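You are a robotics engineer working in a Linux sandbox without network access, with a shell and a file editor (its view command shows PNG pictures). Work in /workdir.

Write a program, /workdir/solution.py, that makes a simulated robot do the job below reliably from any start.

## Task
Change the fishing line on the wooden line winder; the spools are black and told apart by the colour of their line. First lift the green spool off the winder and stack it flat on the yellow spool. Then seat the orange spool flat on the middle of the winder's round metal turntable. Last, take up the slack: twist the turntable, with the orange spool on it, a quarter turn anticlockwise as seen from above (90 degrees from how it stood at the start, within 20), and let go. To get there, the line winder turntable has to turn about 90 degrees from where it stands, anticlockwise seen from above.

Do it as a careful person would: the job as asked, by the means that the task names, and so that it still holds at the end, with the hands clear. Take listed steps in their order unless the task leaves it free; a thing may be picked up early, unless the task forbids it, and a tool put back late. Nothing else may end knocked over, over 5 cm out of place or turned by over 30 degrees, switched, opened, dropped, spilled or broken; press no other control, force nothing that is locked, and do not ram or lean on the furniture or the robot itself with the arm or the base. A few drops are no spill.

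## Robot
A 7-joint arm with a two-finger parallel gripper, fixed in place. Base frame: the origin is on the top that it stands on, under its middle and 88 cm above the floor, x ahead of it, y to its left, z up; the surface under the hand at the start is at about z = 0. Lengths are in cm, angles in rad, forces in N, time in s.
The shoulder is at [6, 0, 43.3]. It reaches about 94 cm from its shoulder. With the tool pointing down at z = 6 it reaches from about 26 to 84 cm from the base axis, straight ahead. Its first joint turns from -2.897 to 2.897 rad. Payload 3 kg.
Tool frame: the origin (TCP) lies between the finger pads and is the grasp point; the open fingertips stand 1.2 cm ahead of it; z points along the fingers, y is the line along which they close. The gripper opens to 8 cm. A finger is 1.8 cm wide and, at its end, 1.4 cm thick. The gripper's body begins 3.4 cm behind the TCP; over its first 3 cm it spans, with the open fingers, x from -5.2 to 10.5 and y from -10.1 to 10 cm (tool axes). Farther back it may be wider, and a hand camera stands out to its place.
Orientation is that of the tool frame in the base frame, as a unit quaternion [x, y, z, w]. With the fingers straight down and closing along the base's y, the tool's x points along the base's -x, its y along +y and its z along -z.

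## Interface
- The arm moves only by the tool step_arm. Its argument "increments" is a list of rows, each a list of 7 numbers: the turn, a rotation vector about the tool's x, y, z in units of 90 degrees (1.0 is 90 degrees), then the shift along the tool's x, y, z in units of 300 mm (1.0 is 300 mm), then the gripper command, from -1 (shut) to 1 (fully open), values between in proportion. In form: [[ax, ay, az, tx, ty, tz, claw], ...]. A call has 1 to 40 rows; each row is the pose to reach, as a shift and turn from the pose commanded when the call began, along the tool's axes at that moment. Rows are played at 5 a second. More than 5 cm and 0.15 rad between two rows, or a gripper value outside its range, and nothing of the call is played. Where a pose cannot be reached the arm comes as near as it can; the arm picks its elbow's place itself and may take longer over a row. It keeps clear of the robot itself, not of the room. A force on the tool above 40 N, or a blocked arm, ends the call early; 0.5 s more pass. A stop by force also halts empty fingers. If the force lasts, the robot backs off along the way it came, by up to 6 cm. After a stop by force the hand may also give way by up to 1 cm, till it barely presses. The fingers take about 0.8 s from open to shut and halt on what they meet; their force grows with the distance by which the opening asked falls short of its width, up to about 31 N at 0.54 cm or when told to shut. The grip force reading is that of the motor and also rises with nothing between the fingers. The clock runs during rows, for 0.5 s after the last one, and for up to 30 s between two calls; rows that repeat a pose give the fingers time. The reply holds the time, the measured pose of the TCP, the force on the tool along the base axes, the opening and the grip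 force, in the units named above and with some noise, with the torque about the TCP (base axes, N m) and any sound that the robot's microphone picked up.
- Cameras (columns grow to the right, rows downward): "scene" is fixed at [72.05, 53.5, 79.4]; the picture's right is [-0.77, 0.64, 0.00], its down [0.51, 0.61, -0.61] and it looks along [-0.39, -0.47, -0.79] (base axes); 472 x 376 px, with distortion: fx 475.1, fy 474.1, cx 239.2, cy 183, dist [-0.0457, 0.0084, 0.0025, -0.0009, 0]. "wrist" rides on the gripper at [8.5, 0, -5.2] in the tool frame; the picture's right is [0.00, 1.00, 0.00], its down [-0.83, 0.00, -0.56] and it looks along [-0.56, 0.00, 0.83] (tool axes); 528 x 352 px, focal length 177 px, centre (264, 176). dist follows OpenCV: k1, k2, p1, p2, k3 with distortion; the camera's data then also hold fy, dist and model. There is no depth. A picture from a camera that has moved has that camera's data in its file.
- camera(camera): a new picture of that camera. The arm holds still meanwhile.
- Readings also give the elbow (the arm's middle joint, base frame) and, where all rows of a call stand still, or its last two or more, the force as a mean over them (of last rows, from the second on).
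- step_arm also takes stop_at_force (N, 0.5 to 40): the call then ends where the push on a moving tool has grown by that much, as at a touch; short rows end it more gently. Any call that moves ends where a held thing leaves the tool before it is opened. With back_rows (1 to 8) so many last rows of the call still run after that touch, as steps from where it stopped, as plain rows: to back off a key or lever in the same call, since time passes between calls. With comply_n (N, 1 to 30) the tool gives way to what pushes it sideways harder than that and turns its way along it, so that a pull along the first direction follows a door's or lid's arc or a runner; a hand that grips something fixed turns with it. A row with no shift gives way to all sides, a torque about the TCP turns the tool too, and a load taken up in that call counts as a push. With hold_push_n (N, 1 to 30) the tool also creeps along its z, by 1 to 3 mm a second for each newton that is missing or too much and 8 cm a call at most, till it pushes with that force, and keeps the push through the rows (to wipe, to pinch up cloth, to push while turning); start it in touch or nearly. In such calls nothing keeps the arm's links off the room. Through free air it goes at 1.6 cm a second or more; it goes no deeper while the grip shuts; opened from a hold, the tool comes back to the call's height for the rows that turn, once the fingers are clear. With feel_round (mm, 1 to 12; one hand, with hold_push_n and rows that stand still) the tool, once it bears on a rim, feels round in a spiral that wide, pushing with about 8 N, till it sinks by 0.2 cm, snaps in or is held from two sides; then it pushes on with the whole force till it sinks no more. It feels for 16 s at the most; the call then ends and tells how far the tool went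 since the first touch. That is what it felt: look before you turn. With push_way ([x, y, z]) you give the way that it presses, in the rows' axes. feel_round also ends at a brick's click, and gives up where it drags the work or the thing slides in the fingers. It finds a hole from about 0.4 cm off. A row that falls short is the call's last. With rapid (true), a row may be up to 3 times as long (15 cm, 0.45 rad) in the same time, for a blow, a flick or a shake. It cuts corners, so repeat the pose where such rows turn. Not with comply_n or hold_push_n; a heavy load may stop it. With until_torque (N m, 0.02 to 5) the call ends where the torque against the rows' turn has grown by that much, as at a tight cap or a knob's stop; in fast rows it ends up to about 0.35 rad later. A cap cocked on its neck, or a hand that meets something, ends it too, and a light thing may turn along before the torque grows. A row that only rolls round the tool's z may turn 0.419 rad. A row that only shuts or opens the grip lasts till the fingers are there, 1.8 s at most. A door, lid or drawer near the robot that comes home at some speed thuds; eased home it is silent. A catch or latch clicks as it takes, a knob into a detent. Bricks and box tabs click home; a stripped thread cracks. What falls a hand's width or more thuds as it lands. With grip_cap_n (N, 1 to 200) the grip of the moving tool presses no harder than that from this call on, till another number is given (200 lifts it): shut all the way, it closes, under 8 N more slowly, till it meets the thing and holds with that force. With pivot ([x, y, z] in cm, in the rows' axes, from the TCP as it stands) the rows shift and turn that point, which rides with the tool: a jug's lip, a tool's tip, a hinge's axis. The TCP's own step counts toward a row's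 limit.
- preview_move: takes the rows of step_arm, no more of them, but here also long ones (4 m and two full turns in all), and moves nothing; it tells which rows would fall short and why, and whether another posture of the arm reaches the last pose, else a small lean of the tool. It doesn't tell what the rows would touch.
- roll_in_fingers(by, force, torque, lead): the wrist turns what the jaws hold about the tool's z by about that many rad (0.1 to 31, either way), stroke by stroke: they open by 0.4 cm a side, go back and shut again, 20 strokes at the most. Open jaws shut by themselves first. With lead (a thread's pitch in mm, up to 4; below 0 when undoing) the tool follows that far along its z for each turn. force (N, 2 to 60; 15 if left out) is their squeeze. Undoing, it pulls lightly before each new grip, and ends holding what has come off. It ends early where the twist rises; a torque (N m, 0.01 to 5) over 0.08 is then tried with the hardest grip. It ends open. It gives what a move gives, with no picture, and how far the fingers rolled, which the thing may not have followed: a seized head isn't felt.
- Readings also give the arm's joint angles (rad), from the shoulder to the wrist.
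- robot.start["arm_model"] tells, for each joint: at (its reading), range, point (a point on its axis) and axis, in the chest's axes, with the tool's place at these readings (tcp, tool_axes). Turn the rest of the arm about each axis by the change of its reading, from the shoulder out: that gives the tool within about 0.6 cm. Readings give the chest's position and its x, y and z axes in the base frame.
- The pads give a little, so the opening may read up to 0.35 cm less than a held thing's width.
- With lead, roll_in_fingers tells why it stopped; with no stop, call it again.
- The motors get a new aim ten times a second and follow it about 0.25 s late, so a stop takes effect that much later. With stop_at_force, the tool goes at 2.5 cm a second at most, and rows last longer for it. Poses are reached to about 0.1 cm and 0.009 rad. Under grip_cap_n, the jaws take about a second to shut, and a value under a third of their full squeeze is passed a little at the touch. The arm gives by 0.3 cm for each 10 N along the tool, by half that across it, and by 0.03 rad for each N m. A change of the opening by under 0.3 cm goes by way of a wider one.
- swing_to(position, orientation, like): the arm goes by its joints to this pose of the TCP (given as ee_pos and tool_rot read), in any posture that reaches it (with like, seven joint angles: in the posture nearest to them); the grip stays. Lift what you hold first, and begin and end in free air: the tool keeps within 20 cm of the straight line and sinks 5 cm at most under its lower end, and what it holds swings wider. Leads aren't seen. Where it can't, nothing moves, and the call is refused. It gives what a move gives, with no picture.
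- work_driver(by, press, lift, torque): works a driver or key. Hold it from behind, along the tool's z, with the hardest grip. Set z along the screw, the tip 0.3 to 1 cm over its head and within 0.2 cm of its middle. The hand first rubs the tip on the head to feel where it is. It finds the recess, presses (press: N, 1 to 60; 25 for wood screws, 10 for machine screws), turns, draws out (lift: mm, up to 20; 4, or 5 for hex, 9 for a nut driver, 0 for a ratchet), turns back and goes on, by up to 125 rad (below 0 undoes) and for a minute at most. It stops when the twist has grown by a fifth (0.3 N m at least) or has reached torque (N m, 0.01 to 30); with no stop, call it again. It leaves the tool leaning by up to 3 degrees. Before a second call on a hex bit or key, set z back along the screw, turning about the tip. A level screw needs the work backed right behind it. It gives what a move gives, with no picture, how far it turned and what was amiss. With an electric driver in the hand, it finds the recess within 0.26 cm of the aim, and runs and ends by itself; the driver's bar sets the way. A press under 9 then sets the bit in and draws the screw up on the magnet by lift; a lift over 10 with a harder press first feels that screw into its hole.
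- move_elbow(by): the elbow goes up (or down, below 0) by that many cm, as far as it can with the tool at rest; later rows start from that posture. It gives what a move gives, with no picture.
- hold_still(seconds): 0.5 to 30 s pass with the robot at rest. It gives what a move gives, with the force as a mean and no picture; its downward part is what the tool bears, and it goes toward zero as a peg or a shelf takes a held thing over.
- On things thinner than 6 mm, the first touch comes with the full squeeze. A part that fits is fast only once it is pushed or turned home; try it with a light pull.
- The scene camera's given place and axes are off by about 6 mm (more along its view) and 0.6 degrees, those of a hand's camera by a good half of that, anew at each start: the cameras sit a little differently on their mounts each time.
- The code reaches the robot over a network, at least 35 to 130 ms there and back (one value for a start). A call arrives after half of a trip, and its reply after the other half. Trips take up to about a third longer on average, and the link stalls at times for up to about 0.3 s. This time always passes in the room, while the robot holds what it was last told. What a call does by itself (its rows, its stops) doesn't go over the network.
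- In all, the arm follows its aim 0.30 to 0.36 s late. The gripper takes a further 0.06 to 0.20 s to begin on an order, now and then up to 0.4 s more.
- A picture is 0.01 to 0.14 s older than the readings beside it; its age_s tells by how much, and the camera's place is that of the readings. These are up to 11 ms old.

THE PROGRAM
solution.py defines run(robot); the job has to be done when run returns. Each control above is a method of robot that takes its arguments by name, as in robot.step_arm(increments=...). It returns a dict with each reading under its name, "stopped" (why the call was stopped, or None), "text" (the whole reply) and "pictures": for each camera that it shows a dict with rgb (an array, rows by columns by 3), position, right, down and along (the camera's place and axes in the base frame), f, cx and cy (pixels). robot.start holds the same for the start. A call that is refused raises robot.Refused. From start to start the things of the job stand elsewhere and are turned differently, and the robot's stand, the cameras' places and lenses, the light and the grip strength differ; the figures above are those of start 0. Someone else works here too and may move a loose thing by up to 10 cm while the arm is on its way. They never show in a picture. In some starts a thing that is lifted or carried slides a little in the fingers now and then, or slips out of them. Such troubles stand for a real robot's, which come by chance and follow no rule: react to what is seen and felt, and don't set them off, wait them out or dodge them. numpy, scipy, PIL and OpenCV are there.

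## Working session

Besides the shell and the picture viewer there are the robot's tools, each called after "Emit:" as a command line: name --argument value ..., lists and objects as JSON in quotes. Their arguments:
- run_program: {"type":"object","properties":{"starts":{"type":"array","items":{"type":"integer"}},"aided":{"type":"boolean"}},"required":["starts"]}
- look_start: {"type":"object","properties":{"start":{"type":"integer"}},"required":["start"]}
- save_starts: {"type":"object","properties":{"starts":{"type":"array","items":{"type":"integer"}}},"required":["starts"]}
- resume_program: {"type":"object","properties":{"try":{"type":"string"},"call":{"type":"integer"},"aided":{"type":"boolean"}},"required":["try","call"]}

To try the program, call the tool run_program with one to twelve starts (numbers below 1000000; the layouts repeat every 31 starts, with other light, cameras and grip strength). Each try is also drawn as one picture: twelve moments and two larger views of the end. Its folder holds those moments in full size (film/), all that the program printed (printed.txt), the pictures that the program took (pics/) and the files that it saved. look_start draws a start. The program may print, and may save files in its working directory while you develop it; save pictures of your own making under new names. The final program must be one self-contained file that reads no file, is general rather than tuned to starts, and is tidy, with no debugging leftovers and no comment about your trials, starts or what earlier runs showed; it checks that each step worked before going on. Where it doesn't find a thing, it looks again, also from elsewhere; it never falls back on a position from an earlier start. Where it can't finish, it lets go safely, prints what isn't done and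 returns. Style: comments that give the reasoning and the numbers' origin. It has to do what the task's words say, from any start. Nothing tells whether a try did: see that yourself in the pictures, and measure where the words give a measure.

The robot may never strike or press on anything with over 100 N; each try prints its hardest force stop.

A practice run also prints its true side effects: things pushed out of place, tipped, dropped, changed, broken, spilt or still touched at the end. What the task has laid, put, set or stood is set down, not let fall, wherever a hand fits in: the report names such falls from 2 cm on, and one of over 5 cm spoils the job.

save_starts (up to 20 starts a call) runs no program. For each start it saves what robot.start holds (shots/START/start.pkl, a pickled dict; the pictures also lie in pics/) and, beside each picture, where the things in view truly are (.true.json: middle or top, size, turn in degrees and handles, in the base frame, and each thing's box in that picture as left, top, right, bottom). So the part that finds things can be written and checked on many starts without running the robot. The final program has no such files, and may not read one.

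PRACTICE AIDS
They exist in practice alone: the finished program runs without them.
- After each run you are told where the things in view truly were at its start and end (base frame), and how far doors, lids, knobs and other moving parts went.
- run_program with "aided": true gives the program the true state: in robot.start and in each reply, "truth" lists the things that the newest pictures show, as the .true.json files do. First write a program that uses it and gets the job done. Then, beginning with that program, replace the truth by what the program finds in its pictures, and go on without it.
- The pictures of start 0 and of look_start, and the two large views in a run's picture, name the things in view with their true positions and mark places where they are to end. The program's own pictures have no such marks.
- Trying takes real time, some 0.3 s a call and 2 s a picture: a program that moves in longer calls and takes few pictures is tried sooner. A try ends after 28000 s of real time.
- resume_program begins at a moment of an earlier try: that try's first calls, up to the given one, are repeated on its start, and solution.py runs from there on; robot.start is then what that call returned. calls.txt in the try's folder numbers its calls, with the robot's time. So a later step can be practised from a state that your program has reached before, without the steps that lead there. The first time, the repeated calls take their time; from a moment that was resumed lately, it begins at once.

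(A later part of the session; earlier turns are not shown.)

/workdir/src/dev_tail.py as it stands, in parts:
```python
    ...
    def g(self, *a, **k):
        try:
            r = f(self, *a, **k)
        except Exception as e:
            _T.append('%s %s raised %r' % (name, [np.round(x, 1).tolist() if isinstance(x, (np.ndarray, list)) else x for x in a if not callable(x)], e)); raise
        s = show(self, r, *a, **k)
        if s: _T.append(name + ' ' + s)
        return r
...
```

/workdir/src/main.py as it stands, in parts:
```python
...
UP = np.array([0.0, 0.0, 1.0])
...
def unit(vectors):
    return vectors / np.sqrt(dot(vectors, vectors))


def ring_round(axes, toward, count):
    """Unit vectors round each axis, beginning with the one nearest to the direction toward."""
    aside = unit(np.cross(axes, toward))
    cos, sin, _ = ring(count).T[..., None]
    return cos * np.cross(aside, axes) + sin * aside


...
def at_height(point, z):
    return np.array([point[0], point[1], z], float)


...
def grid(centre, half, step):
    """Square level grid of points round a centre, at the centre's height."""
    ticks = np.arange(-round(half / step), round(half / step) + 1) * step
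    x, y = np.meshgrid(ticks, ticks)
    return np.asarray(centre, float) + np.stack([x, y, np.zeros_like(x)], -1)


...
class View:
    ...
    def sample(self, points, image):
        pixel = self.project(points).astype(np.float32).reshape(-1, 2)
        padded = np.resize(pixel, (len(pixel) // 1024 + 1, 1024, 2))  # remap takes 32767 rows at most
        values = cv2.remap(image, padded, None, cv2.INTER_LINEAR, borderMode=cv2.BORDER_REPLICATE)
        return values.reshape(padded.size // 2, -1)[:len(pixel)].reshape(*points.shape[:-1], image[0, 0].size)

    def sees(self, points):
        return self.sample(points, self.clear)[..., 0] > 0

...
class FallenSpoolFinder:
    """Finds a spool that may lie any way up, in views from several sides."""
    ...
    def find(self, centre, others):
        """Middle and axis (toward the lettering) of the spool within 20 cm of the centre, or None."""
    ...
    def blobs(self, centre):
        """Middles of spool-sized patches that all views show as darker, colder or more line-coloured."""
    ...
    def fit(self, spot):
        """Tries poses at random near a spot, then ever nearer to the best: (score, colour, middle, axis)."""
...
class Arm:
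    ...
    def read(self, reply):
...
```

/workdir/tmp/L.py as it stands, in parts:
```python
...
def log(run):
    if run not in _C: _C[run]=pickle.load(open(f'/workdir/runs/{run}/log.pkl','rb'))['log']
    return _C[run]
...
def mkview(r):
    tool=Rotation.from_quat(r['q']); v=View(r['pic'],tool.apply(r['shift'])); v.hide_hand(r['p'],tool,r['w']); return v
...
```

```bash
cd /workdir; cat src/p1_vision.py
```

```text
"""Changes the line on the winder: green spool onto the yellow one, orange spool onto the
turntable, then a quarter turn anticlockwise.

Everything is found by laying a model of it over the pictures. Lengths are in cm, angles in rad,
points in the base frame. A spool's place is the middle of its top face.
"""
import colorsys

import cv2
import numpy as np
from scipy.ndimage import gaussian_filter1d, maximum_filter
from scipy.optimize import least_squares
from scipy.spatial import cKDTree
from scipy.spatial.transform import Rotation

# A spool: two black flanges with the line wound between them.
SPOOL_R, SPOOL_H = 3.2, 2.4
FLANGE_H, LINE_R = 0.25, 2.7
FLANGE_OFFSET = (SPOOL_H - FLANGE_H) / 2
# Warm colours turn redder in shadow. At these brightnesses orange line has a hue of 7, 12 and
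# 23 degrees and yellow line one of 27, 39 and 48; green line stays near 120.
BRIGHTNESSES, ORANGE_TO_YELLOW = (12, 40, 120), (16, 25, 35)

# The winder. Its frame stands on the bench under the turntable's middle, with x along the board
# toward the counter and the reel. The turntable is a dish with a twelve-sided wire rim.
BOARD_XS, BOARD_YS, BOARD_Z, SEAT_Z = (-6.8, 27.0), (-6.0, 6.0), 1.8, 2.3
RIM_R, RIM_WIRE, RIM_Z, RIM_PITCH = 5.0, 0.28, 2.8, np.pi / 6
RIM_PHASES = np.arange(30) * RIM_PITCH / 30
# Heights of a flat spool's top: on the bench, on the turntable.
LEVELS = (SPOOL_H, SEAT_Z + SPOOL_H)
# Within this distance a wrist pixel is under 1 mm.
CLOSE = 18.0

UP = np.array([0.0, 0.0, 1.0])


# ---------------------------------------------------------------------------------- geometry

def heading(angle):
    """Level unit vector(s) at the given angle(s) from the base's x axis."""
    angle = np.asarray(angle, float)
    return np.stack([np.cos(angle), np.sin(angle), np.zeros_like(angle)], -1)


def ring(count):
    return heading(np.arange(count) * 2 * np.pi / count)


def dot(a, b):
    return (a * b).sum(-1, keepdims=True)


def unit(vectors):
    return vectors / np.sqrt(dot(vectors, vectors))


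def ring_round(axes, toward, count):
    """Unit vectors round each axis, beginning with the one nearest to the direction toward."""
    aside = unit(np.cross(axes, toward))
    cos, sin, _ = ring(count).T[..., None]
    return cos * np.cross(aside, axes) + sin * aside


def turned(points, angle):
    return Rotation.from_rotvec(angle * UP).apply(points)


def at_height(point, z):
    return np.array([point[0], point[1], z], float)


def apart(a, b):
    """Level distance between points."""
    return np.linalg.norm(np.asarray(a)[..., :2] - np.asarray(b)[..., :2], axis=-1)


def lattice(xs, ys, zs):
    return np.array([(x, y, z) for x in xs for y in ys for z in zs], float)


def grid(centre, half, step):
    """Square level grid of points round a centre, at the centre's height."""
    ticks = np.arange(-round(half / step), round(half / step) + 1) * step
    x, y = np.meshgrid(ticks, ticks)
    return np.asarray(centre, float) + np.stack([x, y, np.zeros_like(x)], -1)


# ------------------------------------------------------------------------------------ seeing

class View:
    """A picture with its camera, read out at points of the room."""

    def __init__(self, picture, shift=(0.0, 0.0, 0.0)):
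        self.eye = np.asarray(picture["position"], float) + shift
        left, _, right = np.linalg.svd([picture["right"], picture["down"], picture["along"]])
        self.axes = left @ right
        self.focal = np.array([picture["f"], picture.get("fy", picture["f"])])
        self.centre = np.array([picture["cx"], picture["cy"]])
        self.dist = np.asarray(picture.get("dist", np.zeros(5)), float)
        self.rgb = cv2.GaussianBlur(np.asarray(picture["rgb"], np.float32), (0, 0), 0.7)
        # Differences of log brightness and of warmth (log red / blue) stay the same under another
        # exposure or colour cast. The 12 keeps the grain of dark parts down.
        log = np.log(self.rgb + 12.0)
        self.tone = np.dstack([log.mean(-1), log[..., 0] - log[..., 2]])
        self.root = np.sqrt(self.rgb)
        self.clear = np.zeros(self.rgb.shape[:2], np.uint8)
        self.clear[2:-2, 2:-2] = 1

    def project(self, points):
        q = (points - self.eye) @ self.axes.T
        depth = np.maximum(q[..., 2], 1e-3)
        x, y = np.clip(q[..., 0] / depth, -2, 2), np.clip(q[..., 1] / depth, -2, 2)
        if self.dist.any():
            k1, k2, p1, p2, k3 = self.dist
            r2 = x * x + y * y
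            k = 1 + r2 * (k1 + r2 * (k2 + r2 * k3))
            x, y = (x * k + 2 * p1 * x * y + p2 * (r2 + 2 * x * x),
                    y * k + 2 * p2 * x * y + p1 * (r2 + 2 * y * y))
        return np.stack([x, y], -1) * self.focal + self.centre

    def sample(self, points, image):
        pixel = self.project(points).astype(np.float32).reshape(-1, 2)
        padded = np.resize(pixel, (len(pixel) // 1024 + 1, 1024, 2))  # remap takes 32767 rows at most
        values = cv2.remap(image, padded, None, cv2.INTER_LINEAR, borderMode=cv2.BORDER_REPLICATE)
        return values.reshape(padded.size // 2, -1)[:len(pixel)].reshape(*points.shape[:-1], image[0, 0].size)

    def sees(self, points):
        return self.sample(points, self.clear)[..., 0] > 0

    def hide(self, points):
        """Leaves out what lies behind the convex body with these corners."""
        hull = cv2.convexHull(np.round(self.project(points)).astype(np.int32))
        cv2.fillConvexPoly(self.clear, hull, 0)
        cv2.polylines(self.clear, [hull], True, 0, 5)

    def hide_hand(self, tcp, tool, width):
        """The gripper's body fills the foot of the wrist picture and the fingers stand out from it."""
        self.clear[int(self.project(tcp + tool.apply((3.0, 0, -3.4)))[1]) - 2:] = 0
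        finger = np.vstack([lattice((-0.9, 0.9), width / 2 + np.array([0, 1.4]), (1.2, -0.8)),
                            lattice((-1.1, 1.1), width / 2 + np.array([0.5, 2.6]), (-3.4,))])
        for side in (-1, 1):
            self.hide(tcp + tool.apply(finger * (1, side, 1)))

    def hide_spool(self, top):
        rim = top + SPOOL_R * ring(24)
        self.hide(np.vstack([rim, rim - SPOOL_H * UP]))


def seen_mean(values, seen):
    return (values * seen).sum(-1) / np.maximum(seen.sum(-1), 1)


def spool_likeness(view, tops):
    """Near 1 for an even disc, darker or colder than what lies round it, with white lettering."""
    tops = tops[..., None, :]
    out = ring(16)
    far = dot(tops - view.eye, out) > 0
    inner, outer = tops + 2.65 * out, tops + 3.9 * out - np.where(far, 0, SPOOL_H) * UP
    inside, outside = view.sample(inner, view.tone), view.sample(outer, view.tone)
    on_top = view.sees(inner)
    both = on_top & view.sees(outer)
    edge = seen_mean(np.clip((outside - inside) @ (1.0, 2.0), -0.6, 0.6), both) / 0.6
    uneven = seen_mean(np.abs(inside - np.roll(inside, 1, -2)) @ (1.0, 2.0), on_top & np.roll(on_top, 1, -1))
    label = view.sample(tops + np.vstack([0.4 * ring(4), 0.9 * ring(8), 1.4 * ring(12)]), view.tone)
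    lettering = label[..., 0].mean(-1) - seen_mean(inside[..., 0], on_top)
    return np.minimum(edge - uneven, 0.1 + 2 * lettering) * (both.sum(-1) >= 9) + 0.1 * np.minimum(lettering, 1)


def spool_candidates(view, centre, half, least):
    """Rough places of what looks like a spool in a square round the centre, the likeliest first."""
    found = []
    for z in LEVELS:
        tops = grid(at_height(centre, z), half, 0.5)
        in_view = view.sees(tops)
        score = np.zeros(in_view.shape)
        score[in_view] = spool_likeness(view, tops[in_view])
        peaks = (score == maximum_filter(score, 9)) & (score > least)
        found += zip(score[peaks], tops[peaks])
    return [top for _, top in sorted(found, key=lambda item: -item[0])]


def edge_support(view, points, normals, gap, image, floor, axes=UP, unhidden=True):
    """How well an outline round the axes lies on edges: the picture changes across it and not along it."""
    def change(way):
        return np.linalg.norm(view.sample(points + gap * way, image) - view.sample(points - gap * way, image), axis=-1)
    across, along = change(normals), change(np.cross(axes, normals))
    seen = view.sees(points) & unhidden
    support = seen_mean((across - along) / (across + along + floor), seen)
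    return support * np.minimum(seen.mean(-1) / 0.35, 1)  # under a third of an outline proves little


def unevenness(view, points):
    """Mean step in tone round a ring of points; small on a flange's bare face."""
    tone, seen = view.sample(points, view.tone), view.sees(points)
    steps = np.minimum(np.abs(tone - np.roll(tone, 1, -2)) @ (1.0, 2.0), 0.5)
    return seen_mean(steps, seen & np.roll(seen, 1, -1))


def best_fit(view, score, centre, slack, rise):
    """Coarse-to-fine search, up to slack sideways and up to rise in height along the line of sight."""
    ray = (view.eye - centre) / (view.eye - centre)[2]
    pixel = np.linalg.norm(view.eye - centre) / view.focal[0]
    step, lifts = 0.2, np.arange(-rise, rise + 0.01, 0.3)
    for _ in range(3):
        tries = (grid(centre, slack, step).reshape(-1, 1, 3) + lifts[:, None] * ray).reshape(-1, 1, 3)
        scores = score(tries, max(0.75 * step, 1.2 * pixel))
        centre = tries[scores.argmax(), 0]
        slack, step, lifts = step, step / 3, np.linspace(-2, 2, 7) * step if rise else lifts
    return centre, scores.max()


def side_view(view, top, out):
    """Tangent of the angle under which the camera sees the spool's side in each direction."""
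    to_eye = view.eye - top
    return (out @ to_eye - SPOOL_R) / to_eye[2]


def fit_spool(view, top, slack, rise):
    """The spool's exact place near a rough one, and the support for it (0.2 to 0.6 for a real one)."""
    out = ring(60)
    lean = side_view(view, top, out)
    edge = SPOOL_R - np.linalg.norm(view.eye - top) / view.focal[0]  # light bleeds a pixel into the black
    # The far edge of the top, the foot of the upper flange, the foot of the line, the foot of the spool.
    arcs = [(lean < 0, edge, 0), (lean > 0.35, edge, FLANGE_H),
            (lean > 0.35, LINE_R, SPOOL_H - FLANGE_H), (lean > 0, edge, SPOOL_H)]
    outline = np.vstack([radius * out[part] - drop * UP for part, radius, drop in arcs])
    normals = np.vstack([out[part] for part, _, _ in arcs])

    def score(tops, gap):
        return (edge_support(view, tops + outline, normals, gap, view.root, 1.5)
                - 0.5 * unevenness(view, tops + 2.65 * ring(20)))
    return best_fit(view, score, top, slack, rise)


def locate_spool(view, guess):
    """A spool's place near a guess, the support for it, and whether its height was really measured.

    Only the size of a near and unhidden top tells the height; other spools are taken to lie flat
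    at the level of the guess.
    """
    measured = np.linalg.norm(view.eye - guess) < CLOSE and view.sees(guess + 2.65 * ring(16)).mean() > 0.8
    top, support = fit_spool(view, guess, 1.2, 0.9) if measured else (guess, None)
    level = min(LEVELS, key=lambda z: abs(z - top[2]))
    if measured and abs(level - top[2]) > 0.5:  # it leans on something
        return top, support, True
    ray = (view.eye - top) / (view.eye - top)[2]
    return *fit_spool(view, top + (level - top[2]) * ray, 0.4 if measured else 1.4, 0), measured


def hue_tests(hue, value):
    """For each colour of line, whether a hue (degrees) at that brightness can be it."""
    border = np.interp(value, BRIGHTNESSES, ORANGE_TO_YELLOW)
    ranges = {"orange": (-15, border - 4), "yellow": (border + 4, 70), "green": (90, 170)}
    return {name: (hue - low) % 360 < high - low for name, (low, high) in ranges.items()}


def line_colour(view, top):
    """Name of the line's colour, or None where no strong colour shows above a darker flange."""
    out = ring(90)
    lean = side_view(view, top, out)
    out, lean = out[lean > 0.38], lean[lean > 0.38, None]  # from steeper, the upper flange hides the line
    hidden = FLANGE_H + (SPOOL_R - LINE_R) / lean
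    line = top + LINE_R * out - (hidden + SPOOL_H - FLANGE_H) / 2 * UP
    flange = top + 3.05 * out - (SPOOL_H - FLANGE_H) * UP
    seen = view.sees(line) & view.sees(flange)
    if seen.sum() < 5:
        return None
    colours = view.sample(line[seen], view.rgb)
    lit = colours.max(1) >= np.percentile(colours.max(1), 60)
    hue, saturation, value = colorsys.rgb_to_hsv(*np.median(colours[lit], 0))
    if saturation < 0.4 or value < 5 or np.median(view.sample(flange[seen], view.rgb), 0).max() > 0.7 * value:
        return None
    return next((name for name, fits in hue_tests(360 * hue, value).items() if fits), None)


class FallenSpoolFinder:
    """Finds a spool that may lie any way up, in views from several sides."""

    def __init__(self, views, colour):
        self.views = []  # each with a picture of how much its pixels look like the line, from 0 to 1
        for view in views:
            hue, saturation, value = cv2.split(cv2.cvtColor(view.rgb, cv2.COLOR_RGB2HSV))
            line = hue_tests(hue, value)[colour] * np.clip(2 * saturation - 0.4, 0, 1)
            self.views.append((view, line[..., None]))

    def find(self, centre, others):
        """Middle and axis (toward the lettering) of the spool within 20 cm of the centre, or None."""
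        fits = []
        for spot in self.blobs(centre)[:6]:
            if all(np.linalg.norm(spot + SPOOL_H / 2 * UP - top) > 2 for top in others):
                fits.append(self.fit(spot))
        # The right spool scores 0.55 to 0.8, and most of its line has the colour in one view at least.
        fits = [fit for fit in fits if fit[0] > 0.45 and fit[1] > 0.45]
        if not fits:
            return None
        _, _, middle, axis = max(fits, key=lambda fit: fit[0])
        return middle, self.lettered_side(middle, axis)

    def blobs(self, centre):
        """Middles of spool-sized patches that all views show as darker, colder or more line-coloured."""
        spots = np.stack([grid(at_height(centre, z), 20, 0.8) for z in (1.2, 2.4, 3.6, 4.8)])
        total = 0
        for view, line in self.views:
            out = ring_round(unit(view.eye - spots)[..., None, :], UP, 12)
            inner, outer = (spots[..., None, :] + radius * out for radius in (2.0, 4.2))
            darker = (view.sample(outer, view.tone) - view.sample(inner, view.tone)) @ (1.0, 2.0) / 0.6
            coloured = 2 * (view.sample(inner, line) - view.sample(outer, line))[..., 0] - 1
            total += (np.clip(np.maximum(darker, coloured), -1, 1) * view.sees(inner) * view.sees(outer)).mean(-1)
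        peaks = (total == maximum_filter(total, 7)) & (total > 0.5 * len(self.views))  # a spool gives 0.9 a view
        return spots[peaks][np.argsort(-total[peaks])]

    def fit(self, spot):
        """Tries poses at random near a spot, then ever nearer to the best: (score, colour, middle, axis)."""
        random = np.random.default_rng(0)
        middles, axes = spot + random.uniform(-1.5, 1.5, (4000, 3)), unit(random.normal(size=(4000, 3)))
        for gap in (0.5, 0.4, 0.3, 0.22, 0.17, 0.15, 0.15, 0.15):
            shapes, colours = np.swapaxes([self.match(*pair, middles, axes, gap) for pair in self.views], 0, 1)
            scores = (shapes + 0.3 * colours).mean(0)
            kept = np.argsort(-scores)[:40].repeat(20)
            best = scores[kept[0]], colours[:, kept[0]].max(), middles[kept[0]], axes[kept[0]]
            spread = gap * random.uniform(0, 1, (len(kept), 1))
            middles = middles[kept] + spread * random.normal(size=(len(kept), 3))
            axes = unit(axes[kept] + spread / SPOOL_R * random.normal(size=(len(kept), 3)))
        return best

    @staticmethod
    def match(view, line, middles, axes, gap):
        """How well each pose's flanges suit the view, and how well the colour between them does."""
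        middles, axes, to_eye = middles[:, None], axes[:, None], view.eye - middles[:, None]
        facing = axes * np.sign(dot(axes, to_eye))
        out = ring_round(facing, to_eye, 24)
        lean = (dot(out, to_eye) - SPOOL_R) / np.maximum(dot(facing, to_eye), 1)
        across = unit(np.cross(np.cross(facing, out), to_eye - SPOOL_R * out))
        near, far = (edge_support(view, middles + end * FLANGE_OFFSET * facing + (SPOOL_R - 0.1) * out, across,
                                  gap, view.root, 1.5, unit(to_eye), (end > 0) | (lean[..., 0] > 0)) for end in (1, -1))
        face = middles + SPOOL_H / 2 * facing + 2.65 * out
        band = middles + LINE_R * out - (SPOOL_R - LINE_R) / np.maximum(lean, 0.38) / 2 * facing
        between = seen_mean(view.sample(band, line)[..., 0], view.sees(band) & (lean[..., 0] > 0.38))
        astray = seen_mean(view.sample(face, line)[..., 0], view.sees(face))
        return 0.7 * near + 0.3 * far - 0.5 * unevenness(view, face), between - astray

    def lettered_side(self, middle, axis):
        """The axis or its opposite; only the spool's upper face bears lettering."""
        options = []
        for view, _ in self.views:
            facing = axis * np.sign(axis @ (view.eye - middle))
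            label = middle + SPOOL_H / 2 * facing + np.multiply.outer((0.6, 1.1, 1.6), ring_round(facing, UP + 0.1, 24))
            tone, seen = view.sample(label, view.tone)[..., 0], view.sees(label)
            ripple = seen_mean(np.abs(2 * tone - np.roll(tone, 2, -1) - np.roll(tone, -2, -1)).ravel(), seen.ravel())
            lettered = ripple > 0.2  # lettering gives 0.3 to 1.8, a plain face under 0.1
            options.append((facing @ unit(view.eye - middle) * seen.mean(), facing if lettered else -facing))
        return max(options, key=lambda option: option[0])[1]


def winder_likeness(view, places, angle):
    """Near 1 for a warm brown board on a paler bench, with a grey dish and a white counter on it."""
    def tone(spots):
        points = places[:, None] + turned(spots, angle)
        seen = view.sees(points)
        values = np.moveaxis(view.sample(points, view.tone), -1, 0)
        return np.where(seen.mean(-1) > 0.6, seen_mean(values, seen), np.nan)
    board = tone(np.vstack([lattice(range(4, 25, 4), (-4.6, 3.8), (BOARD_Z,)),
                            lattice((-5.5,), (-1.5, 1.5), (BOARD_Z,))]))
    bench = tone(lattice(range(0, 21, 4), (-9, 9), (0,)))
    dish = tone(np.vstack([3.8 * ring(8), 1.8 * ring(4)]) + SEAT_Z * UP)
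    counter = tone(lattice((8.8, 10.5, 12.2), (-2, 0.2), (5.5,)))
    # Each contrast is divided by its usual size; the weakest one counts as much as all together.
    terms = np.nan_to_num([(board - bench)[1] / 0.4, (board - dish)[1] / 0.75, (board - counter)[1] / 0.75,
                           (counter - board)[0] / 1.3, (counter - dish)[0] / 1.65])
    return (terms.min(0) + np.minimum(terms, 1).mean(0)) / 2


def find_winder(views, centre, half):
    """Place and direction of the winder that suit all views best, and its likeness in the best of them."""
    place, step, angles = at_height(centre, 0), 1.2, np.radians(np.arange(0, 360, 10))
    for _ in range(2):
        places = grid(place, half, step).reshape(-1, 3)
        scores = np.array([[winder_likeness(view, places, angle) for angle in angles] for view in views])
        total = (np.maximum(scores, 0) ** 2).sum(0)  # a view that doesn't show it has no say
        best_angle, best_place = np.unravel_index(total.argmax(), total.shape)
        place, angle = places[best_place], angles[best_angle]
        half, step, angles = 1.8, 0.3, angle + np.radians(np.arange(-10, 11, 2))
    return place, angle, scores[:, best_angle, best_place].max()


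def fit_board(views, place, angle):
    """The winder's place and direction, made more exact by the long edges and the near end of its board."""
    sides = lattice(np.arange(BOARD_XS[0] + 1, BOARD_XS[1]), BOARD_YS, (BOARD_Z,))
    end = lattice(BOARD_XS[:1], np.arange(BOARD_YS[0] + 0.5, BOARD_YS[1], 0.5), (BOARD_Z,))
    normals = heading(np.repeat((np.pi / 2, 0), (len(sides), len(end))))
    places, angles = grid(place, 1.8, 0.3).reshape(-1, 1, 3), angle + np.radians(np.arange(-14, 15))
    images = [view.tone * np.float32((0.5, 1.0)) for view in views]
    scores = np.array([sum(edge_support(view, places + turned(np.vstack([sides, end]), a), turned(normals, a),
                                        0.3, image, 0.15) for view, image in zip(views, images)) for a in angles])
    best_angle, best_place = np.unravel_index(scores.argmax(), scores.shape)
    return places[best_place, 0], angles[best_angle]


def fit_rim(view, seat, slack):
    """For each of RIM_PHASES, the turntable's best-fitting middle and the support for its rim's outer edge."""
    middle = at_height(seat, RIM_Z - RIM_WIRE)
    image = view.tone * np.float32((0.25, 1.0))  # steel against wood differs in warmth; glints differ in brightness
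    along = 2 * np.sin(RIM_PITCH / 2) * np.tile(np.linspace(-0.4, 0.4, 7), 12)[:, None]
    fits = []
    for phase in RIM_PHASES:
        normals = np.repeat(heading(phase + RIM_PITCH * (np.arange(12) + 0.5)), 7, 0)
        wire = RIM_R * (np.cos(RIM_PITCH / 2) * normals + along * np.cross(UP, normals))
        ray = middle + wire - view.eye
        outline = wire + RIM_WIRE * np.hypot(1, (ray * normals).sum(-1) / ray[:, 2])[:, None] * normals
        fits.append(best_fit(view, lambda c, gap: edge_support(view, c + outline, normals, gap, image, 0.25),
                             middle, slack, 0))
    centres, supports = zip(*fits)
    return np.array(centres), gaussian_filter1d(np.array(supports), 1.5, mode="wrap")


def stereo_points(views):
    """Points of the room, from corners followed through three pictures taken a little apart."""
    first, *others = (np.uint8(np.clip(80 * (view.tone[..., 0] - 2.45), 0, 255)) for view in views)
    corners = cv2.goodFeaturesToTrack(first, 2000, 0.003, 3, mask=views[0].clear)
    if corners is None:
        return np.zeros((0, 3))
    tracks = [corners] + [cv2.calcOpticalFlowPyrLK(first, other, corners, None, winSize=(11, 11))[0]
                          for other in others]
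    matrix, vector = 1e-9 * np.eye(3), 0
    for view, track in zip(views, tracks):  # least squares for the point nearest to the three rays
        rays = np.c_[(track[:, 0] - view.centre) / view.focal, np.ones(len(track))] @ view.axes
        across = np.eye(3) - rays[:, :, None] * rays[:, None] / (rays ** 2).sum(1)[:, None, None]
        matrix, vector = matrix + across, vector + across @ view.eye
    points = np.linalg.solve(matrix, vector[..., None])[..., 0]
    # The rays of a true match meet within half a pixel; two alone may also do so by chance.
    return points[np.all([(np.linalg.norm(view.project(points) - track[:, 0], axis=1) < 0.5) & view.sees(points)
                          for view, track in zip(views, tracks)], 0)]


def mount_shift(sightings, height):
    """How far the wrist camera sits from its stated place (tool axes), and the worst misfit.

    The sightings are (tool orientation, place) of one spool of known height, seen from several
    sides: the camera's error turns with the tool and the spool does not.
    """
    rows = np.vstack([np.hstack([np.eye(3)[:, :2], -tool.as_matrix()]) for tool, _ in sightings])
    values = np.concatenate([top - height * UP for _, top in sightings])
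    solution = np.linalg.lstsq(rows, values, rcond=None)[0]
    return solution[2:], np.abs(rows @ solution - values).max()
```

```bash
cd /workdir; cat tmp/ff.py tmp/L.py tmp/tr.sh; ls runs | tail -12; grep -n "DROP" runs/029_start48/trace.txt; awk '/DROP/{f=1} f' runs/029_start48/trace.txt | cut -c1-190 | head -50
```

```text
exec(open('/workdir/tmp/L.py').read())
rs=[r for r in log('029_start48') if 195<r['n']<=222]
print([(r['n'],np.round(r['p']),round(np.degrees(r['side']))) for r in rs])
views=[mkview(r) for r in rs]
F=FallenSpoolFinder(views,'green'); c=np.array([-0.6,31.2,2.4])
for s in F.blobs(c)[:4]:
    f=F.fit(s); print(np.round(s,1),np.round(f[0],2),np.round(f[1],2),np.round(f[2],2),np.round(f[3],2))
print(F.find(c,[rs[0]['spools']['yellow']]))
sheet([Image.fromarray(np.uint8(r['pic']['rgb'])) for r in rs],2)
import pickle,sys,numpy as np,glob,os
sys.path.insert(0,'/workdir/src')
import importlib.util
src=open('/workdir/src/p1_vision.py').read()+open('/workdir/src/p2_arm.py').read()+open('/workdir/src/p3_job.py').read()
exec(src)
from PIL import Image,ImageDraw
_C={}
def log(run):
    if run not in _C: _C[run]=pickle.load(open(f'/workdir/runs/{run}/log.pkl','rb'))['log']
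    return _C[run]
def rec(run,n): return [r for r in log(run) if r['n']==n][0]
def mkview(r):
    tool=Rotation.from_quat(r['q']); v=View(r['pic'],tool.apply(r['shift'])); v.hide_hand(r['p'],tool,r['w']); return v
def tops(r): return [np.array(t['centre'])+(0,0,1.2) for t in (r['truth'] or []) if t['name']=='line spool']
def sheet(ims,cols,out='/workdir/tmp/m.png'):
    w,h=ims[0].size; S=Image.new('RGB',(w*cols,h*((len(ims)+cols-1)//cols)))
    for i,m in enumerate(ims): S.paste(m,(i%cols*w,i//cols*h))
    S.save(out)
#!/bin/bash
# compact trace: tmp/tr.sh run first last
grep -v '^reaches NO' runs/$1/trace.txt | sed -n "$2,$3p" | sed -E 's/^move (#[0-9]+) t[0-9]+ .*-> /\1 /; s/ stop_at_force/ sf/; s/ w(7\.9.|8\.0.)//; s/ F\[ ?-?[01] +-?[01] +-?[01]\]//; s/ +/ /g; s/ j7 [-0-9.]+//' | cut -c1-${4:-200}
028_start48
028_start50
028_start55
028_start61
029_start33
029_start34
029_start35
029_start40
029_start41
029_start45
029_start48
029_start50
35:DROP
101:DROP
DROP
set_grip -1 w0.00
stack_green [] raised Slipped()
set_grip 1 w7.99
move #66 t88 (-3.8 31.2 8.9 431) -> (-3.8 31.3 8.8 431) w7.99 F[0 0 0] L-0 W-31 j5 0.1 j7 -2.6 step
move #69 t90 (-2.5 33.4 11.9 431) (-1.1 35.4 15.0 417) -> (-1.3 35.4 15.0 417) w7.99 F[0 0 0] L1 W-29 j5 0.1 j7 -2.4 
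move #73 t93 (0.8 29.3 15.0 337) -> (1.0 29.3 15.1 337) w7.99 F[0 0 0] L3 W-30 j5 0.5 j7 -1.4 
move #77 t99 (-5.7 26.6 15.0 247) -> (-5.9 26.8 15.0 247) w7.99 F[1 0 0] L-6 W-25 j5 -0.9 j7 1.5 
find_fallen #78 [-5.81 31.4   2.6 ] tilt 27 dir -180 truth [([-5.9, 31.4, 2.6], 30), ([-0.8, 31.3, 1.2], 0)]
reaches NO (-6.3 31.4 3.8 361) would fall short: row 3 (row 3: the arm would meet the robot's body; short by 2.6 cm and 0.0 rad; no clear pos
reaches NO (-6.3 31.4 3.8 361) would fall short: row 5 (row 5: the arm would meet the robot's body; short by 2.6 cm and 0.0 rad; no clear pos
reaches NO (-6.3 31.4 3.8 351) would fall short: row 3 (row 3: the arm would meet the robot's body; short by 2.6 cm and 0.0 rad; no clear pos
reaches NO (-6.3 31.4 3.8 351) would fall short: row 5 (row 5: the arm would meet the robot's body; short by 2.6 cm and 0.0 rad; no clear pos
reaches NO (-6.3 31.4 3.8 371) would fall short: row 4 (row 4: the arm would meet the robot's body; short by 2.5 cm and 0.0 rad; no clear pos
reaches NO (-6.3 31.4 3.8 371) would fall short: row 6 (row 6: the arm would meet the robot's body; short by 2.6 cm and 0.0 rad; no clear pos
reaches NO (-6.3 31.4 3.8 441) would fall short: row 4, 5 (row 4: the arm would meet the robot's body; short by 0.6 cm and 1.728 rad; another
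reaches NO (-6.3 31.4 3.8 441) would fall short: row 5, 6, 7 (row 5: the arm would meet the robot's body; short by 0.5 cm and 1.693 rad; anot
reaches NO (-6.3 31.4 3.8 431) would fall short: row 4, 5 (row 4: the arm would meet the robot's body; short by 0.7 cm and 1.902 rad; another
reaches NO (-6.3 31.4 3.8 431) would fall short: row 5, 6, 7 (row 5: the arm would meet the robot's body; short by 0.5 cm and 1.868 rad; anot
reaches NO (-6.3 31.4 3.8 361) would fall short: row 3 (row 3: the arm would meet the robot's body; short by 2.6 cm and 0.0 rad; no clear pos
reaches NO (-6.3 31.4 3.8 361) would fall short: row 5 (row 5: the arm would meet the robot's body; short by 2.6 cm and 0.0 rad; no clear pos
lean_to 12.7 -> -5.6 W-25 j5 -0.9 (-5.9 26.8 15.0 247) 
lean_to 0.0 -> -14.8 W-18 j5 -1.5 (-6.1 31.3 8.7 421) UNROLL
move #104 t119 (-6.3 31.4 8.8 421) -> (-6.1 31.3 8.7 421) w7.99 F[0 0 0] L-15 W-18 j5 -1.5 j7 -1.1 
move #105 t122 (-6.3 31.4 6.2 421) (-6.3 31.4 3.8 421) -> (-6.3 31.3 3.8 421) w7.99 F[-1  0  0] L-17 W-17 j5 -1.8 j7 -0.9 stop_at_force
set_grip -1 w4.29
set_grip 1 w7.99
lean_to 0.0 -> -15.6 W-18 j5 -1.6 (-6.4 31.6 7.1 421) UNROLL
move #119 t145 (-6.5 31.4 8.0 421) -> (-6.4 31.6 7.1 421) w7.99 F[0 1 0] L-16 W-18 j5 -1.6 j7 -1.1 step
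retrieve [] raised Blocked('the fingers did not close on the spool')
lean_to -1.0 -> -1.4 W-32 j5 -0.7 (-6.4 31.5 7.1 421) 
move #125 t152 (-6.4 31.5 15.0 421) (-3.4 35.8 15.0 420) (-3.4 35.8 15.0 420) -> (-3.4 35.6 14.9 420) w7.99 F[0 1 0] L-4 W-25 j5 -0.5 j7 -2.0 
move #129 t155 (-1.5 28.9 15.0 330) -> (-1.4 29.0 15.2 330) w7.99 F[1 1 0] L-1 W-27 j5 -0.1 j7 -0.7 
reaches NO (-8.3 27.0 15.0 240) would fall short: row 2 (row 2: the arm would meet the robot's body; short by 0.4 cm and 0.087 rad; no clear p
reaches NO (-8.3 27.0 15.0 240) would fall short: row 4 (row 4: the arm would meet the robot's body; short by 2.5 cm and 0.0 rad; no clear pos
reaches NO (-9.0 27.5 15.0 230) would fall short: row 2 (row 2: the arm would meet the robot's body; short by 1.0 cm and 0.244 rad; no clear p
reaches NO (-9.0 27.5 15.0 230) would fall short: row 4 (row 4: the arm would meet the robot's body; short by 1.9 cm and 0.0 rad; no clear pos
reaches NO (-9.6 28.1 15.0 220) would fall short: row 2 (row 2: the arm would meet the robot's body; short by 1.4 cm and 0.332 rad; another po
reaches NO (-9.6 28.1 15.0 220) would fall short: row 2 (row 2: the arm would meet the robot's body; short by 1.4 cm and 0.332 rad; another po
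reaches NO (-9.6 28.1 15.0 220) would fall short: row 2 (row 2: the arm would meet the robot's body; short by 1.4 cm and 0.332 rad; another po
reaches NO (-9.6 28.1 15.0 220) would fall short: row 2 (row 2: the arm would meet the robot's body; short by 0.3 cm and 0.593 rad; another po
reaches NO (-9.6 28.1 15.0 220) would fall short: row 2, 3 (row 2: the arm would meet the robot's body; short by 0.8 cm and 0.192 rad; another
reaches NO (-9.6 28.1 15.0 220) would fall short: row 3, 4 (row 3: the arm would meet the robot's body; short by 1.4 cm and 0.332 rad; another
reaches NO (-9.6 28.1 15.0 220) would fall short: row 3, 4 (row 3: the arm would meet the robot's body; short by 1.4 cm and 0.332 rad; another
reaches NO (-9.6 28.1 15.0 220) would fall short: row 3 (row 3: the arm would meet the robot's body; short by 1.1 cm and 0.489 rad; another po
move #145 t162 (-5.5 28.6 15.1 220) (-9.6 28.1 15.0 220) -> (-9.7 28.1 15.1 220) w7.99 F[0 0 1] L-4 W-28 j5 -0.6 j7 1.8 
find_fallen #146 [-7.83 32.52  1.12] tilt 1 dir 148 truth [([-7.8, 32.5, 1.2], 0)]
reaches NO (-7.8 32.5 2.2 353) would fall short: row 1, 2, 3, 4 (row 1: the arm would meet the robot's body; short by 2.8 cm and 0.75 rad; an
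lean_to 9.4 -> -3.7 W-28 j5 -0.6 (-9.7 28.1 15.1 220) 
reaches NO (-7.8 32.5 8.0 353) would fall short: row 1, 2, 3 (row 1: the arm would meet the robot's body; short by 2.8 cm and 0.75 rad; anoth
```

```bash
cd /workdir; tmp/tr.sh 029_start48 60 125 170
```

```text
#163 (-7.8 32.7 7.9 352) L-9 W-25 j5 -1.4 
#164 (-7.8 32.5 2.2 352) L-10 W-26 j5 -1.7 sf
set_grip -1 w6.21
lean_to 0.0 -> -9.8 W-25 j5 -1.4 (-7.9 32.5 6.6 352) UNROLL
#175 (-7.9 32.5 6.6 352) w6.21 L-10 W-25 j5 -1.4 step
retrieve None
lean_to 5.3 -> -2.4 W-32 j5 -0.8 (-7.9 32.5 6.6 352) 
lean_to 0.0 -> 0.1 W-30 j5 -0.3 (-0.8 31.3 6.6 432) UNROLL
#187 (-0.8 31.3 6.6 432) w6.21 L0 W-30 j5 -0.3 
look #188 yellow[-0.71 31.27 2.4 ] e[-0.01 -0.03 0. ] green[-0.76 31.21 6.83] e[ 0.04 -0.09 0.03]
#189 (-0.6 31.2 6.5 432) w6.21 L1 W-31 j5 -0.3 
set_grip 1
#191 (-0.6 31.2 9.1 432) L-1 W-29 j5 -0.4 
DROP
set_grip -1 w0.00
stack_green [] raised Slipped()
set_grip 1
#195 (-0.6 31.2 9.1 432) L-1 W-29 j5 -0.4 step
#198 (2.5 35.3 14.9 411) L-1 W-26 j5 -0.2 
#202 (3.3 28.0 15.0 321) L2 W-28 j5 0.5 
move [[[0.5, 26.3, 15.0, 4.9]], 3.5] raised Blocked('the arm fell short of its aim')
#221 (4.4 31.5 15.0 361) L2 W-28 j5 0.3 
find_fallen #222 [-0.57 31.21 1.2 ] tilt 0 dir 0 truth [([-1.2, 31.6, 3.6], 0), ([-0.7, 31.3, 1.2], 0)]
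#225 (-0.6 31.3 8.3 432) L-0 W-30 j5 -0.1 
#226 (-0.5 31.1 1.9 432) L1 W-32 j5 -0.1 sf
set_grip -1 w6.16
#228 (-0.6 31.2 6.6 432) w6.16 L-0 W-30 j5 -0.1 step
retrieve None
#232 (-6.6 33.2 6.6 431) w6.16 L0 W-34 j5 -0.1 
look #233 green[-6.4 33.71 7.75] e[0.1 0.41 0.75]
#236 (16.8 50.6 6.6 392) w6.16 F[ 0 -1 -2] L-1 W-20 j5 -0.0 
lean_to 7.0 -> 6.5 W-26 j5 0.6 (16.8 50.6 6.6 392) 
#240 (28.0 55.8 6.6 392) w6.16 L7 W-21 j5 0.5 
look #241 green[28.43 56.04 7.62] e[0.33 0.14 0.52]
#244 (17.0 50.7 6.7 392) w6.16 L7 W-26 j5 0.6 
#246 (15.3 55.5 6.5 392) w6.16 L6 W-27 j5 0.5 
look #247 green[15.68 55.74 7.6 ] e[0.38 0.24 0.6 ]
#250 (10.3 64.3 6.6 392) w6.16 L7 W-30 j5 0.5 
look #251 green[10.72 64.53 7.71] e[0.32 0.23 0.61]
#254 (0.1 64.1 6.7 392) w6.16 L7 W-35 j5 0.5 
look #255 orange[ 1.45 51.83 2.4 ] e[ 0.15 -0.17 0. ] green[ 0.48 64.34 7.69] e[0.28 0.14 0.59]
#258 (2.7 55.3 6.5 327) w6.16 L11 W-38 j5 0.8 
look #259 orange[ 1.43 51.92 2.4 ] e[ 0.13 -0.08 0. ] green[ 2.91 55.15 7.31] e[ 0.21 -0.05 0.31]
#262 (9.1 45.4 6.6 312) w6.16 L11 W-35 j5 1.0 
look #263 green[ 9.02 45.58 6.82] e[-0.08 0.18 -0.18]
#266 (16.5 47.3 6.6 338) w6.16 L10 W-30 j5 0.9 
look #267 green[16.78 47.25 7.49] e[ 0.18 -0.05 0.39]
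#270 (16.8 50.8 6.5 363) w6.16 L9 W-29 j5 0.8 
#272 (30.5 56.5 6.8 363) w6.16 L9 W-22 j5 0.6 
look #273 green[30.71 56.53 7.48] e[0.21 0.03 0.28]
#276 (30.5 56.6 6.5 212) w6.16 L16 W-30 j5 1.1 
look #277 green[30.33 56.41 7.44] e[-0.17 -0.19 0.44]
#280 (17.0 50.7 6.6 211) w6.16 L18 W-38 j5 1.2 
#282 (18.4 64.2 6.7 202) w6.16 L15 W-35 j5 1.1 
look #283 green[17.97 63.91 7.73] e[-0.33 -0.19 0.63]
#286 (4.8 64.0 6.6 202) w6.16 L15 W-41 j5 1.0 
look #287 orange[ 1.34 51.74 2.4 ] e[ 0.04 -0.26 0. ] green[ 4.35 63.72 7.77] e[-0.35 -0.18 0.67]
#290 (-1.9 61.5 6.6 263) w6.16 L13 W-42 j5 0.9 
look #291 orange[ 1.5 51.94 2.4 ] e[ 0.2 -0.06 0. ] green[-1.87 61.12 7.6 ] e[ 0.03 -0.38 0.5 ]
#294 (-6.7 46.1 6.5 241) w6.16 L6 W-38 j5 0.6 
look #295 green[-6.87 45.73 7.72] e[-0.17 -0.37 0.72]
#298 (-2.3 34.5 6.4 252) w6.16 L1 W-32 j5 0.7 
look #299 green[-2.36 34.08 7.48] e[-0.06 -0.32 0.58]
lean_to 5.7 -> 1.4 W-32 j5 0.7 (-2.3 34.5 6.4 252) 
#302 (4.7 35.1 6.8 337) w6.16 L-0 W-26 j5 -0.1 
look #303 orange[ 1.5 51.94 2.4 ] e[ 0.2 -0.06 0. ] green[ 5.07 35.03 7.75] e[ 0.27 -0.07 0.45]
```

```bash
cd /workdir; cat > tmp/ff2.py <<'E'
exec(open('/workdir/tmp/L.py').read())
rs=[r for r in log('029_start48') if 195<r['n']<=222]
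views=[mkview(r) for r in rs]
print([r['n'] for r in rs], rs[0]['spools'])
F=FallenSpoolFinder(views,'green'); c=rs[0]['spools']['green']
for s in F.blobs(c)[:6]:
    f=F.fit(s); print(np.round(s,2),np.round(f[0],2),np.round(f[1],2),np.round(f[2],2),np.round(f[3],2))
print(F.find(c,[v for k,v in rs[0]['spools'].items() if k!='green']))
E
python tmp/ff2.py; python tmp/ff.py
```

```text
[199, 203, 222] {'orange': array([ 1.44777778, 51.82666667,  2.4       ]), 'green': array([-0.57, 31.21,  2.4 ]), 'yellow': array([-0.70777778, 31.27111111,  2.4       ])}
[ 1.83 31.21  1.2 ] 0.17 0.04 [ 3.  31.2  1.5] [-0.95 -0.08  0.29]
[ 1.83 50.41  2.4 ] 0.48 0.0 [ 1.37 52.17  1.29] [0.02 0.02 1.  ]
None
[(199, array([ 2., 35., 15.]), 412), (203, array([ 3., 28., 15.]), 322), (222, array([ 4., 31., 15.]), 362)]
[-0.6 32.   3.6] 0.73 0.95 [-1.   31.7   3.77] [ 0.01  0.03 -1.  ]
[ 1.8 50.4  2.4] 0.48 0.0 [ 1.38 52.16  1.28] [0.02 0.03 1.  ]
(array([-0.9999586 , 31.69999269,  3.76669184]), array([-0.01078471, -0.03008603,  0.99948913]))
```

```bash
cd /workdir; cat > tmp/ff3.py <<'E'
exec(open('/workdir/tmp/L.py').read())
import time,re,sys
from multiprocessing import Pool
cases=[]
for d in sorted(glob.glob('/workdir/runs/02[5-9]_*')):
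    run=os.path.basename(d)
    if not os.path.exists(d+'/log.pkl'): continue
    L=log(run); grp=[]
    for r in L+[None]:
        if r is not None and r['tag'].startswith('views_of') or (r is not None and 'views_of' in r['tag']): grp.append(r)
        elif grp:
            for i in range(0,len(grp)-2,3): cases.append((run,[g['n'] for g in grp[i:i+3]])); break
            grp=[]
print(len(cases), set(r['tag'] for r in log('029_start48')))
E
python tmp/ff3.py; nproc
```

```text
43 {'measure_turntable/persist', 'g/_staged', 'look/approach', 'rim/g', 'views_of/g', 'look/search', 'look/_staged', 'stereo_views/g'}
2
```

```bash
cd /workdir; cat >> tmp/ff3.py <<'E'
def blobs2(self, centre):
    spots = np.stack([grid(at_height(centre, z), 20, 0.8) for z in (1.2, 2.4, 3.6, 4.8)])
    total = 0
    for view, line in self.views:
        out = ring_round(unit(view.eye - spots)[..., None, :], UP, 12)
        inner, outer = (spots[..., None, :] + radius * out for radius in (2.0, 4.2))
        darker = (view.sample(outer, view.tone) - view.sample(inner, view.tone)) @ (1.0, 2.0) / 0.6
        coloured = 2 * (view.sample(inner, line) - view.sample(outer, line))[..., 0] - 1
        total += (np.clip(np.maximum(darker, coloured), -1, 1) * view.sees(inner) * view.sees(outer)).mean(-1)
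    peaks = (total == maximum_filter(total, (3,7,7))) & (total > 0.5 * len(self.views))
    return spots[peaks][np.argsort(-total[peaks])]
class F2(FallenSpoolFinder): blobs=blobs2
def one(c):
    run,ns=c; rs=[rec(run,n) for n in ns]; views=[mkview(r) for r in rs]
    mid=np.mean([r['p'] for r in rs],0); sp=rs[0]['spools']
    out=[]
    # the fallen colour: the one held last before these views
    col=[r['held'] for r in log(run) if r['n']<ns[0] and r['held']]
    col=col[-1] if col else 'green'
    tr=[t for t in rs[-1]['truth'] if t['name']=='line spool']
    for cls in (FallenSpoolFinder,F2):
        t=time.time(); f=cls(views,col).find(sp.get(col,mid),[v for k,v in sp.items() if k!=col])
        if f is None: out.append('None'); continue
        b=min(tr,key=lambda t:np.linalg.norm(t['centre']-f[0]))
        out.append('e%.1f tilt %.0f/%d %.0fs'%(np.linalg.norm(b['centre']-f[0]),np.degrees(np.arccos(f[1][2])),b['tilt'],time.time()-t))
    return run,ns[0],col,out
with Pool(2) as p:
    for r in p.imap(one,cases): print(r,flush=True)
E
time python tmp/ff3.py
```

```text
43 {'measure_turntable/persist', 'g/_staged', 'rim/g', 'stereo_views/g', 'look/approach', 'look/_staged', 'look/search', 'views_of/g'}
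('025_start31', 73, 'green', ['e0.1 tilt 4/5 2s', 'e0.1 tilt 4/5 2s'])
('025_start31', 133, 'green', ['None', 'None'])
('025_start34', 73, 'green', ['e0.1 tilt 18/17 1s', 'e0.1 tilt 18/17 2s'])
('025_start37', 65, 'green', ['e0.1 tilt 2/0 2s', 'e0.1 tilt 2/0 2s'])
('025_start37', 123, 'green', ['None', 'None'])
('025_start38', 67, 'green', ['e0.1 tilt 26/27 2s', 'e0.1 tilt 26/27 2s'])
('025_start38', 122, 'green', ['e0.1 tilt 91/90 1s', 'e0.1 tilt 91/90 1s'])
('025_start38', 193, 'green', ['e0.1 tilt 23/24 1s', 'e0.1 tilt 23/24 1s'])
('025_start38', 270, 'green', ['None', 'None'])
('025_start45', 65, 'green', ['e0.1 tilt 24/26 3s', 'e0.1 tilt 24/26 3s'])
('025_start45', 212, 'green', ['None', 'None'])
('025_start48', 67, 'green', ['e0.1 tilt 25/25 1s', 'e0.1 tilt 25/25 1s'])
('025_start52', 61, 'green', ['e0.2 tilt 28/32 2s', 'e0.2 tilt 28/32 2s'])
('025_start52', 283, 'green', ['None', 'None'])
('025_start55', 58, 'green', ['e0.1 tilt 2/0 2s', 'e0.1 tilt 2/0 2s'])
('025_start55', 93, 'green', ['None', 'None'])
('028_start34', 73, 'green', ['e0.1 tilt 90/90 2s', 'e0.1 tilt 90/90 2s'])
('028_start35', 69, 'green', ['e0.2 tilt 92/90 2s', 'e0.2 tilt 92/90 2s'])
('028_start37', 70, 'green', ['e0.2 tilt 29/30 1s', 'e0.2 tilt 29/30 1s'])
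('028_start37', 185, 'green', ['e0.1 tilt 1/0 2s', 'e0.1 tilt 1/0 3s'])
('028_start45', 68, 'green', ['e0.1 tilt 90/90 3s', 'e0.1 tilt 90/90 4s'])
('028_start45', 150, 'green', ['e0.3 tilt 90/90 1s', 'e0.3 tilt 90/90 1s'])
('028_start45', 302, 'green', ['e0.2 tilt 2/0 1s', 'e0.2 tilt 2/0 1s'])
('028_start48', 69, 'green', ['e0.1 tilt 23/23 1s', 'e0.1 tilt 23/23 1s'])
('028_start50', 68, 'green', ['e0.3 tilt 178/180 3s', 'e0.3 tilt 178/180 3s'])
('028_start55', 58, 'green', ['e0.3 tilt 2/0 1s', 'e0.3 tilt 2/0 1s'])
('028_start55', 95, 'green', ['e0.1 tilt 90/90 2s', 'e0.1 tilt 90/90 2s'])
('028_start55', 211, 'green', ['None', 'None'])
('028_start61', 65, 'green', ['e0.2 tilt 87/90 2s', 'e0.2 tilt 87/90 2s'])
('028_start61', 174, 'green', ['e0.1 tilt 22/23 1s', 'e0.1 tilt 22/23 1s'])
('028_start61', 251, 'green', ['None', 'None'])
('029_start33', 73, 'green', ['e0.3 tilt 178/180 2s', 'e0.3 tilt 178/180 2s'])
('029_start33', 401, 'green', ['None', 'e0.8 tilt 1/0 3s'])
('029_start34', 74, 'green', ['e0.1 tilt 89/90 2s', 'e0.1 tilt 89/90 3s'])
('029_start35', 70, 'green', ['e0.1 tilt 91/90 1s', 'e0.1 tilt 91/90 1s'])
('029_start35', 207, 'green', ['None', 'None'])
('029_start40', 91, 'green', ['None', 'None'])
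('029_start41', 73, 'green', ['e0.1 tilt 24/25 1s', 'e0.1 tilt 24/25 1s'])
('029_start41', 145, 'green', ['None', 'None'])
('029_start45', 69, 'green', ['e0.2 tilt 91/90 2s', 'e0.2 tilt 91/90 2s'])
('029_start48', 70, 'green', ['e0.1 tilt 27/30 1s', 'e0.1 tilt 27/30 1s'])
('029_start48', 199, 'green', ['None', 'e0.2 tilt 2/0 2s'])
('029_start50', 73, 'green', ['e0.2 tilt 91/90 1s', 'e0.2 tilt 91/90 1s'])
real	1m2.336s
user	1m41.846s
sys	0m19.708s
```

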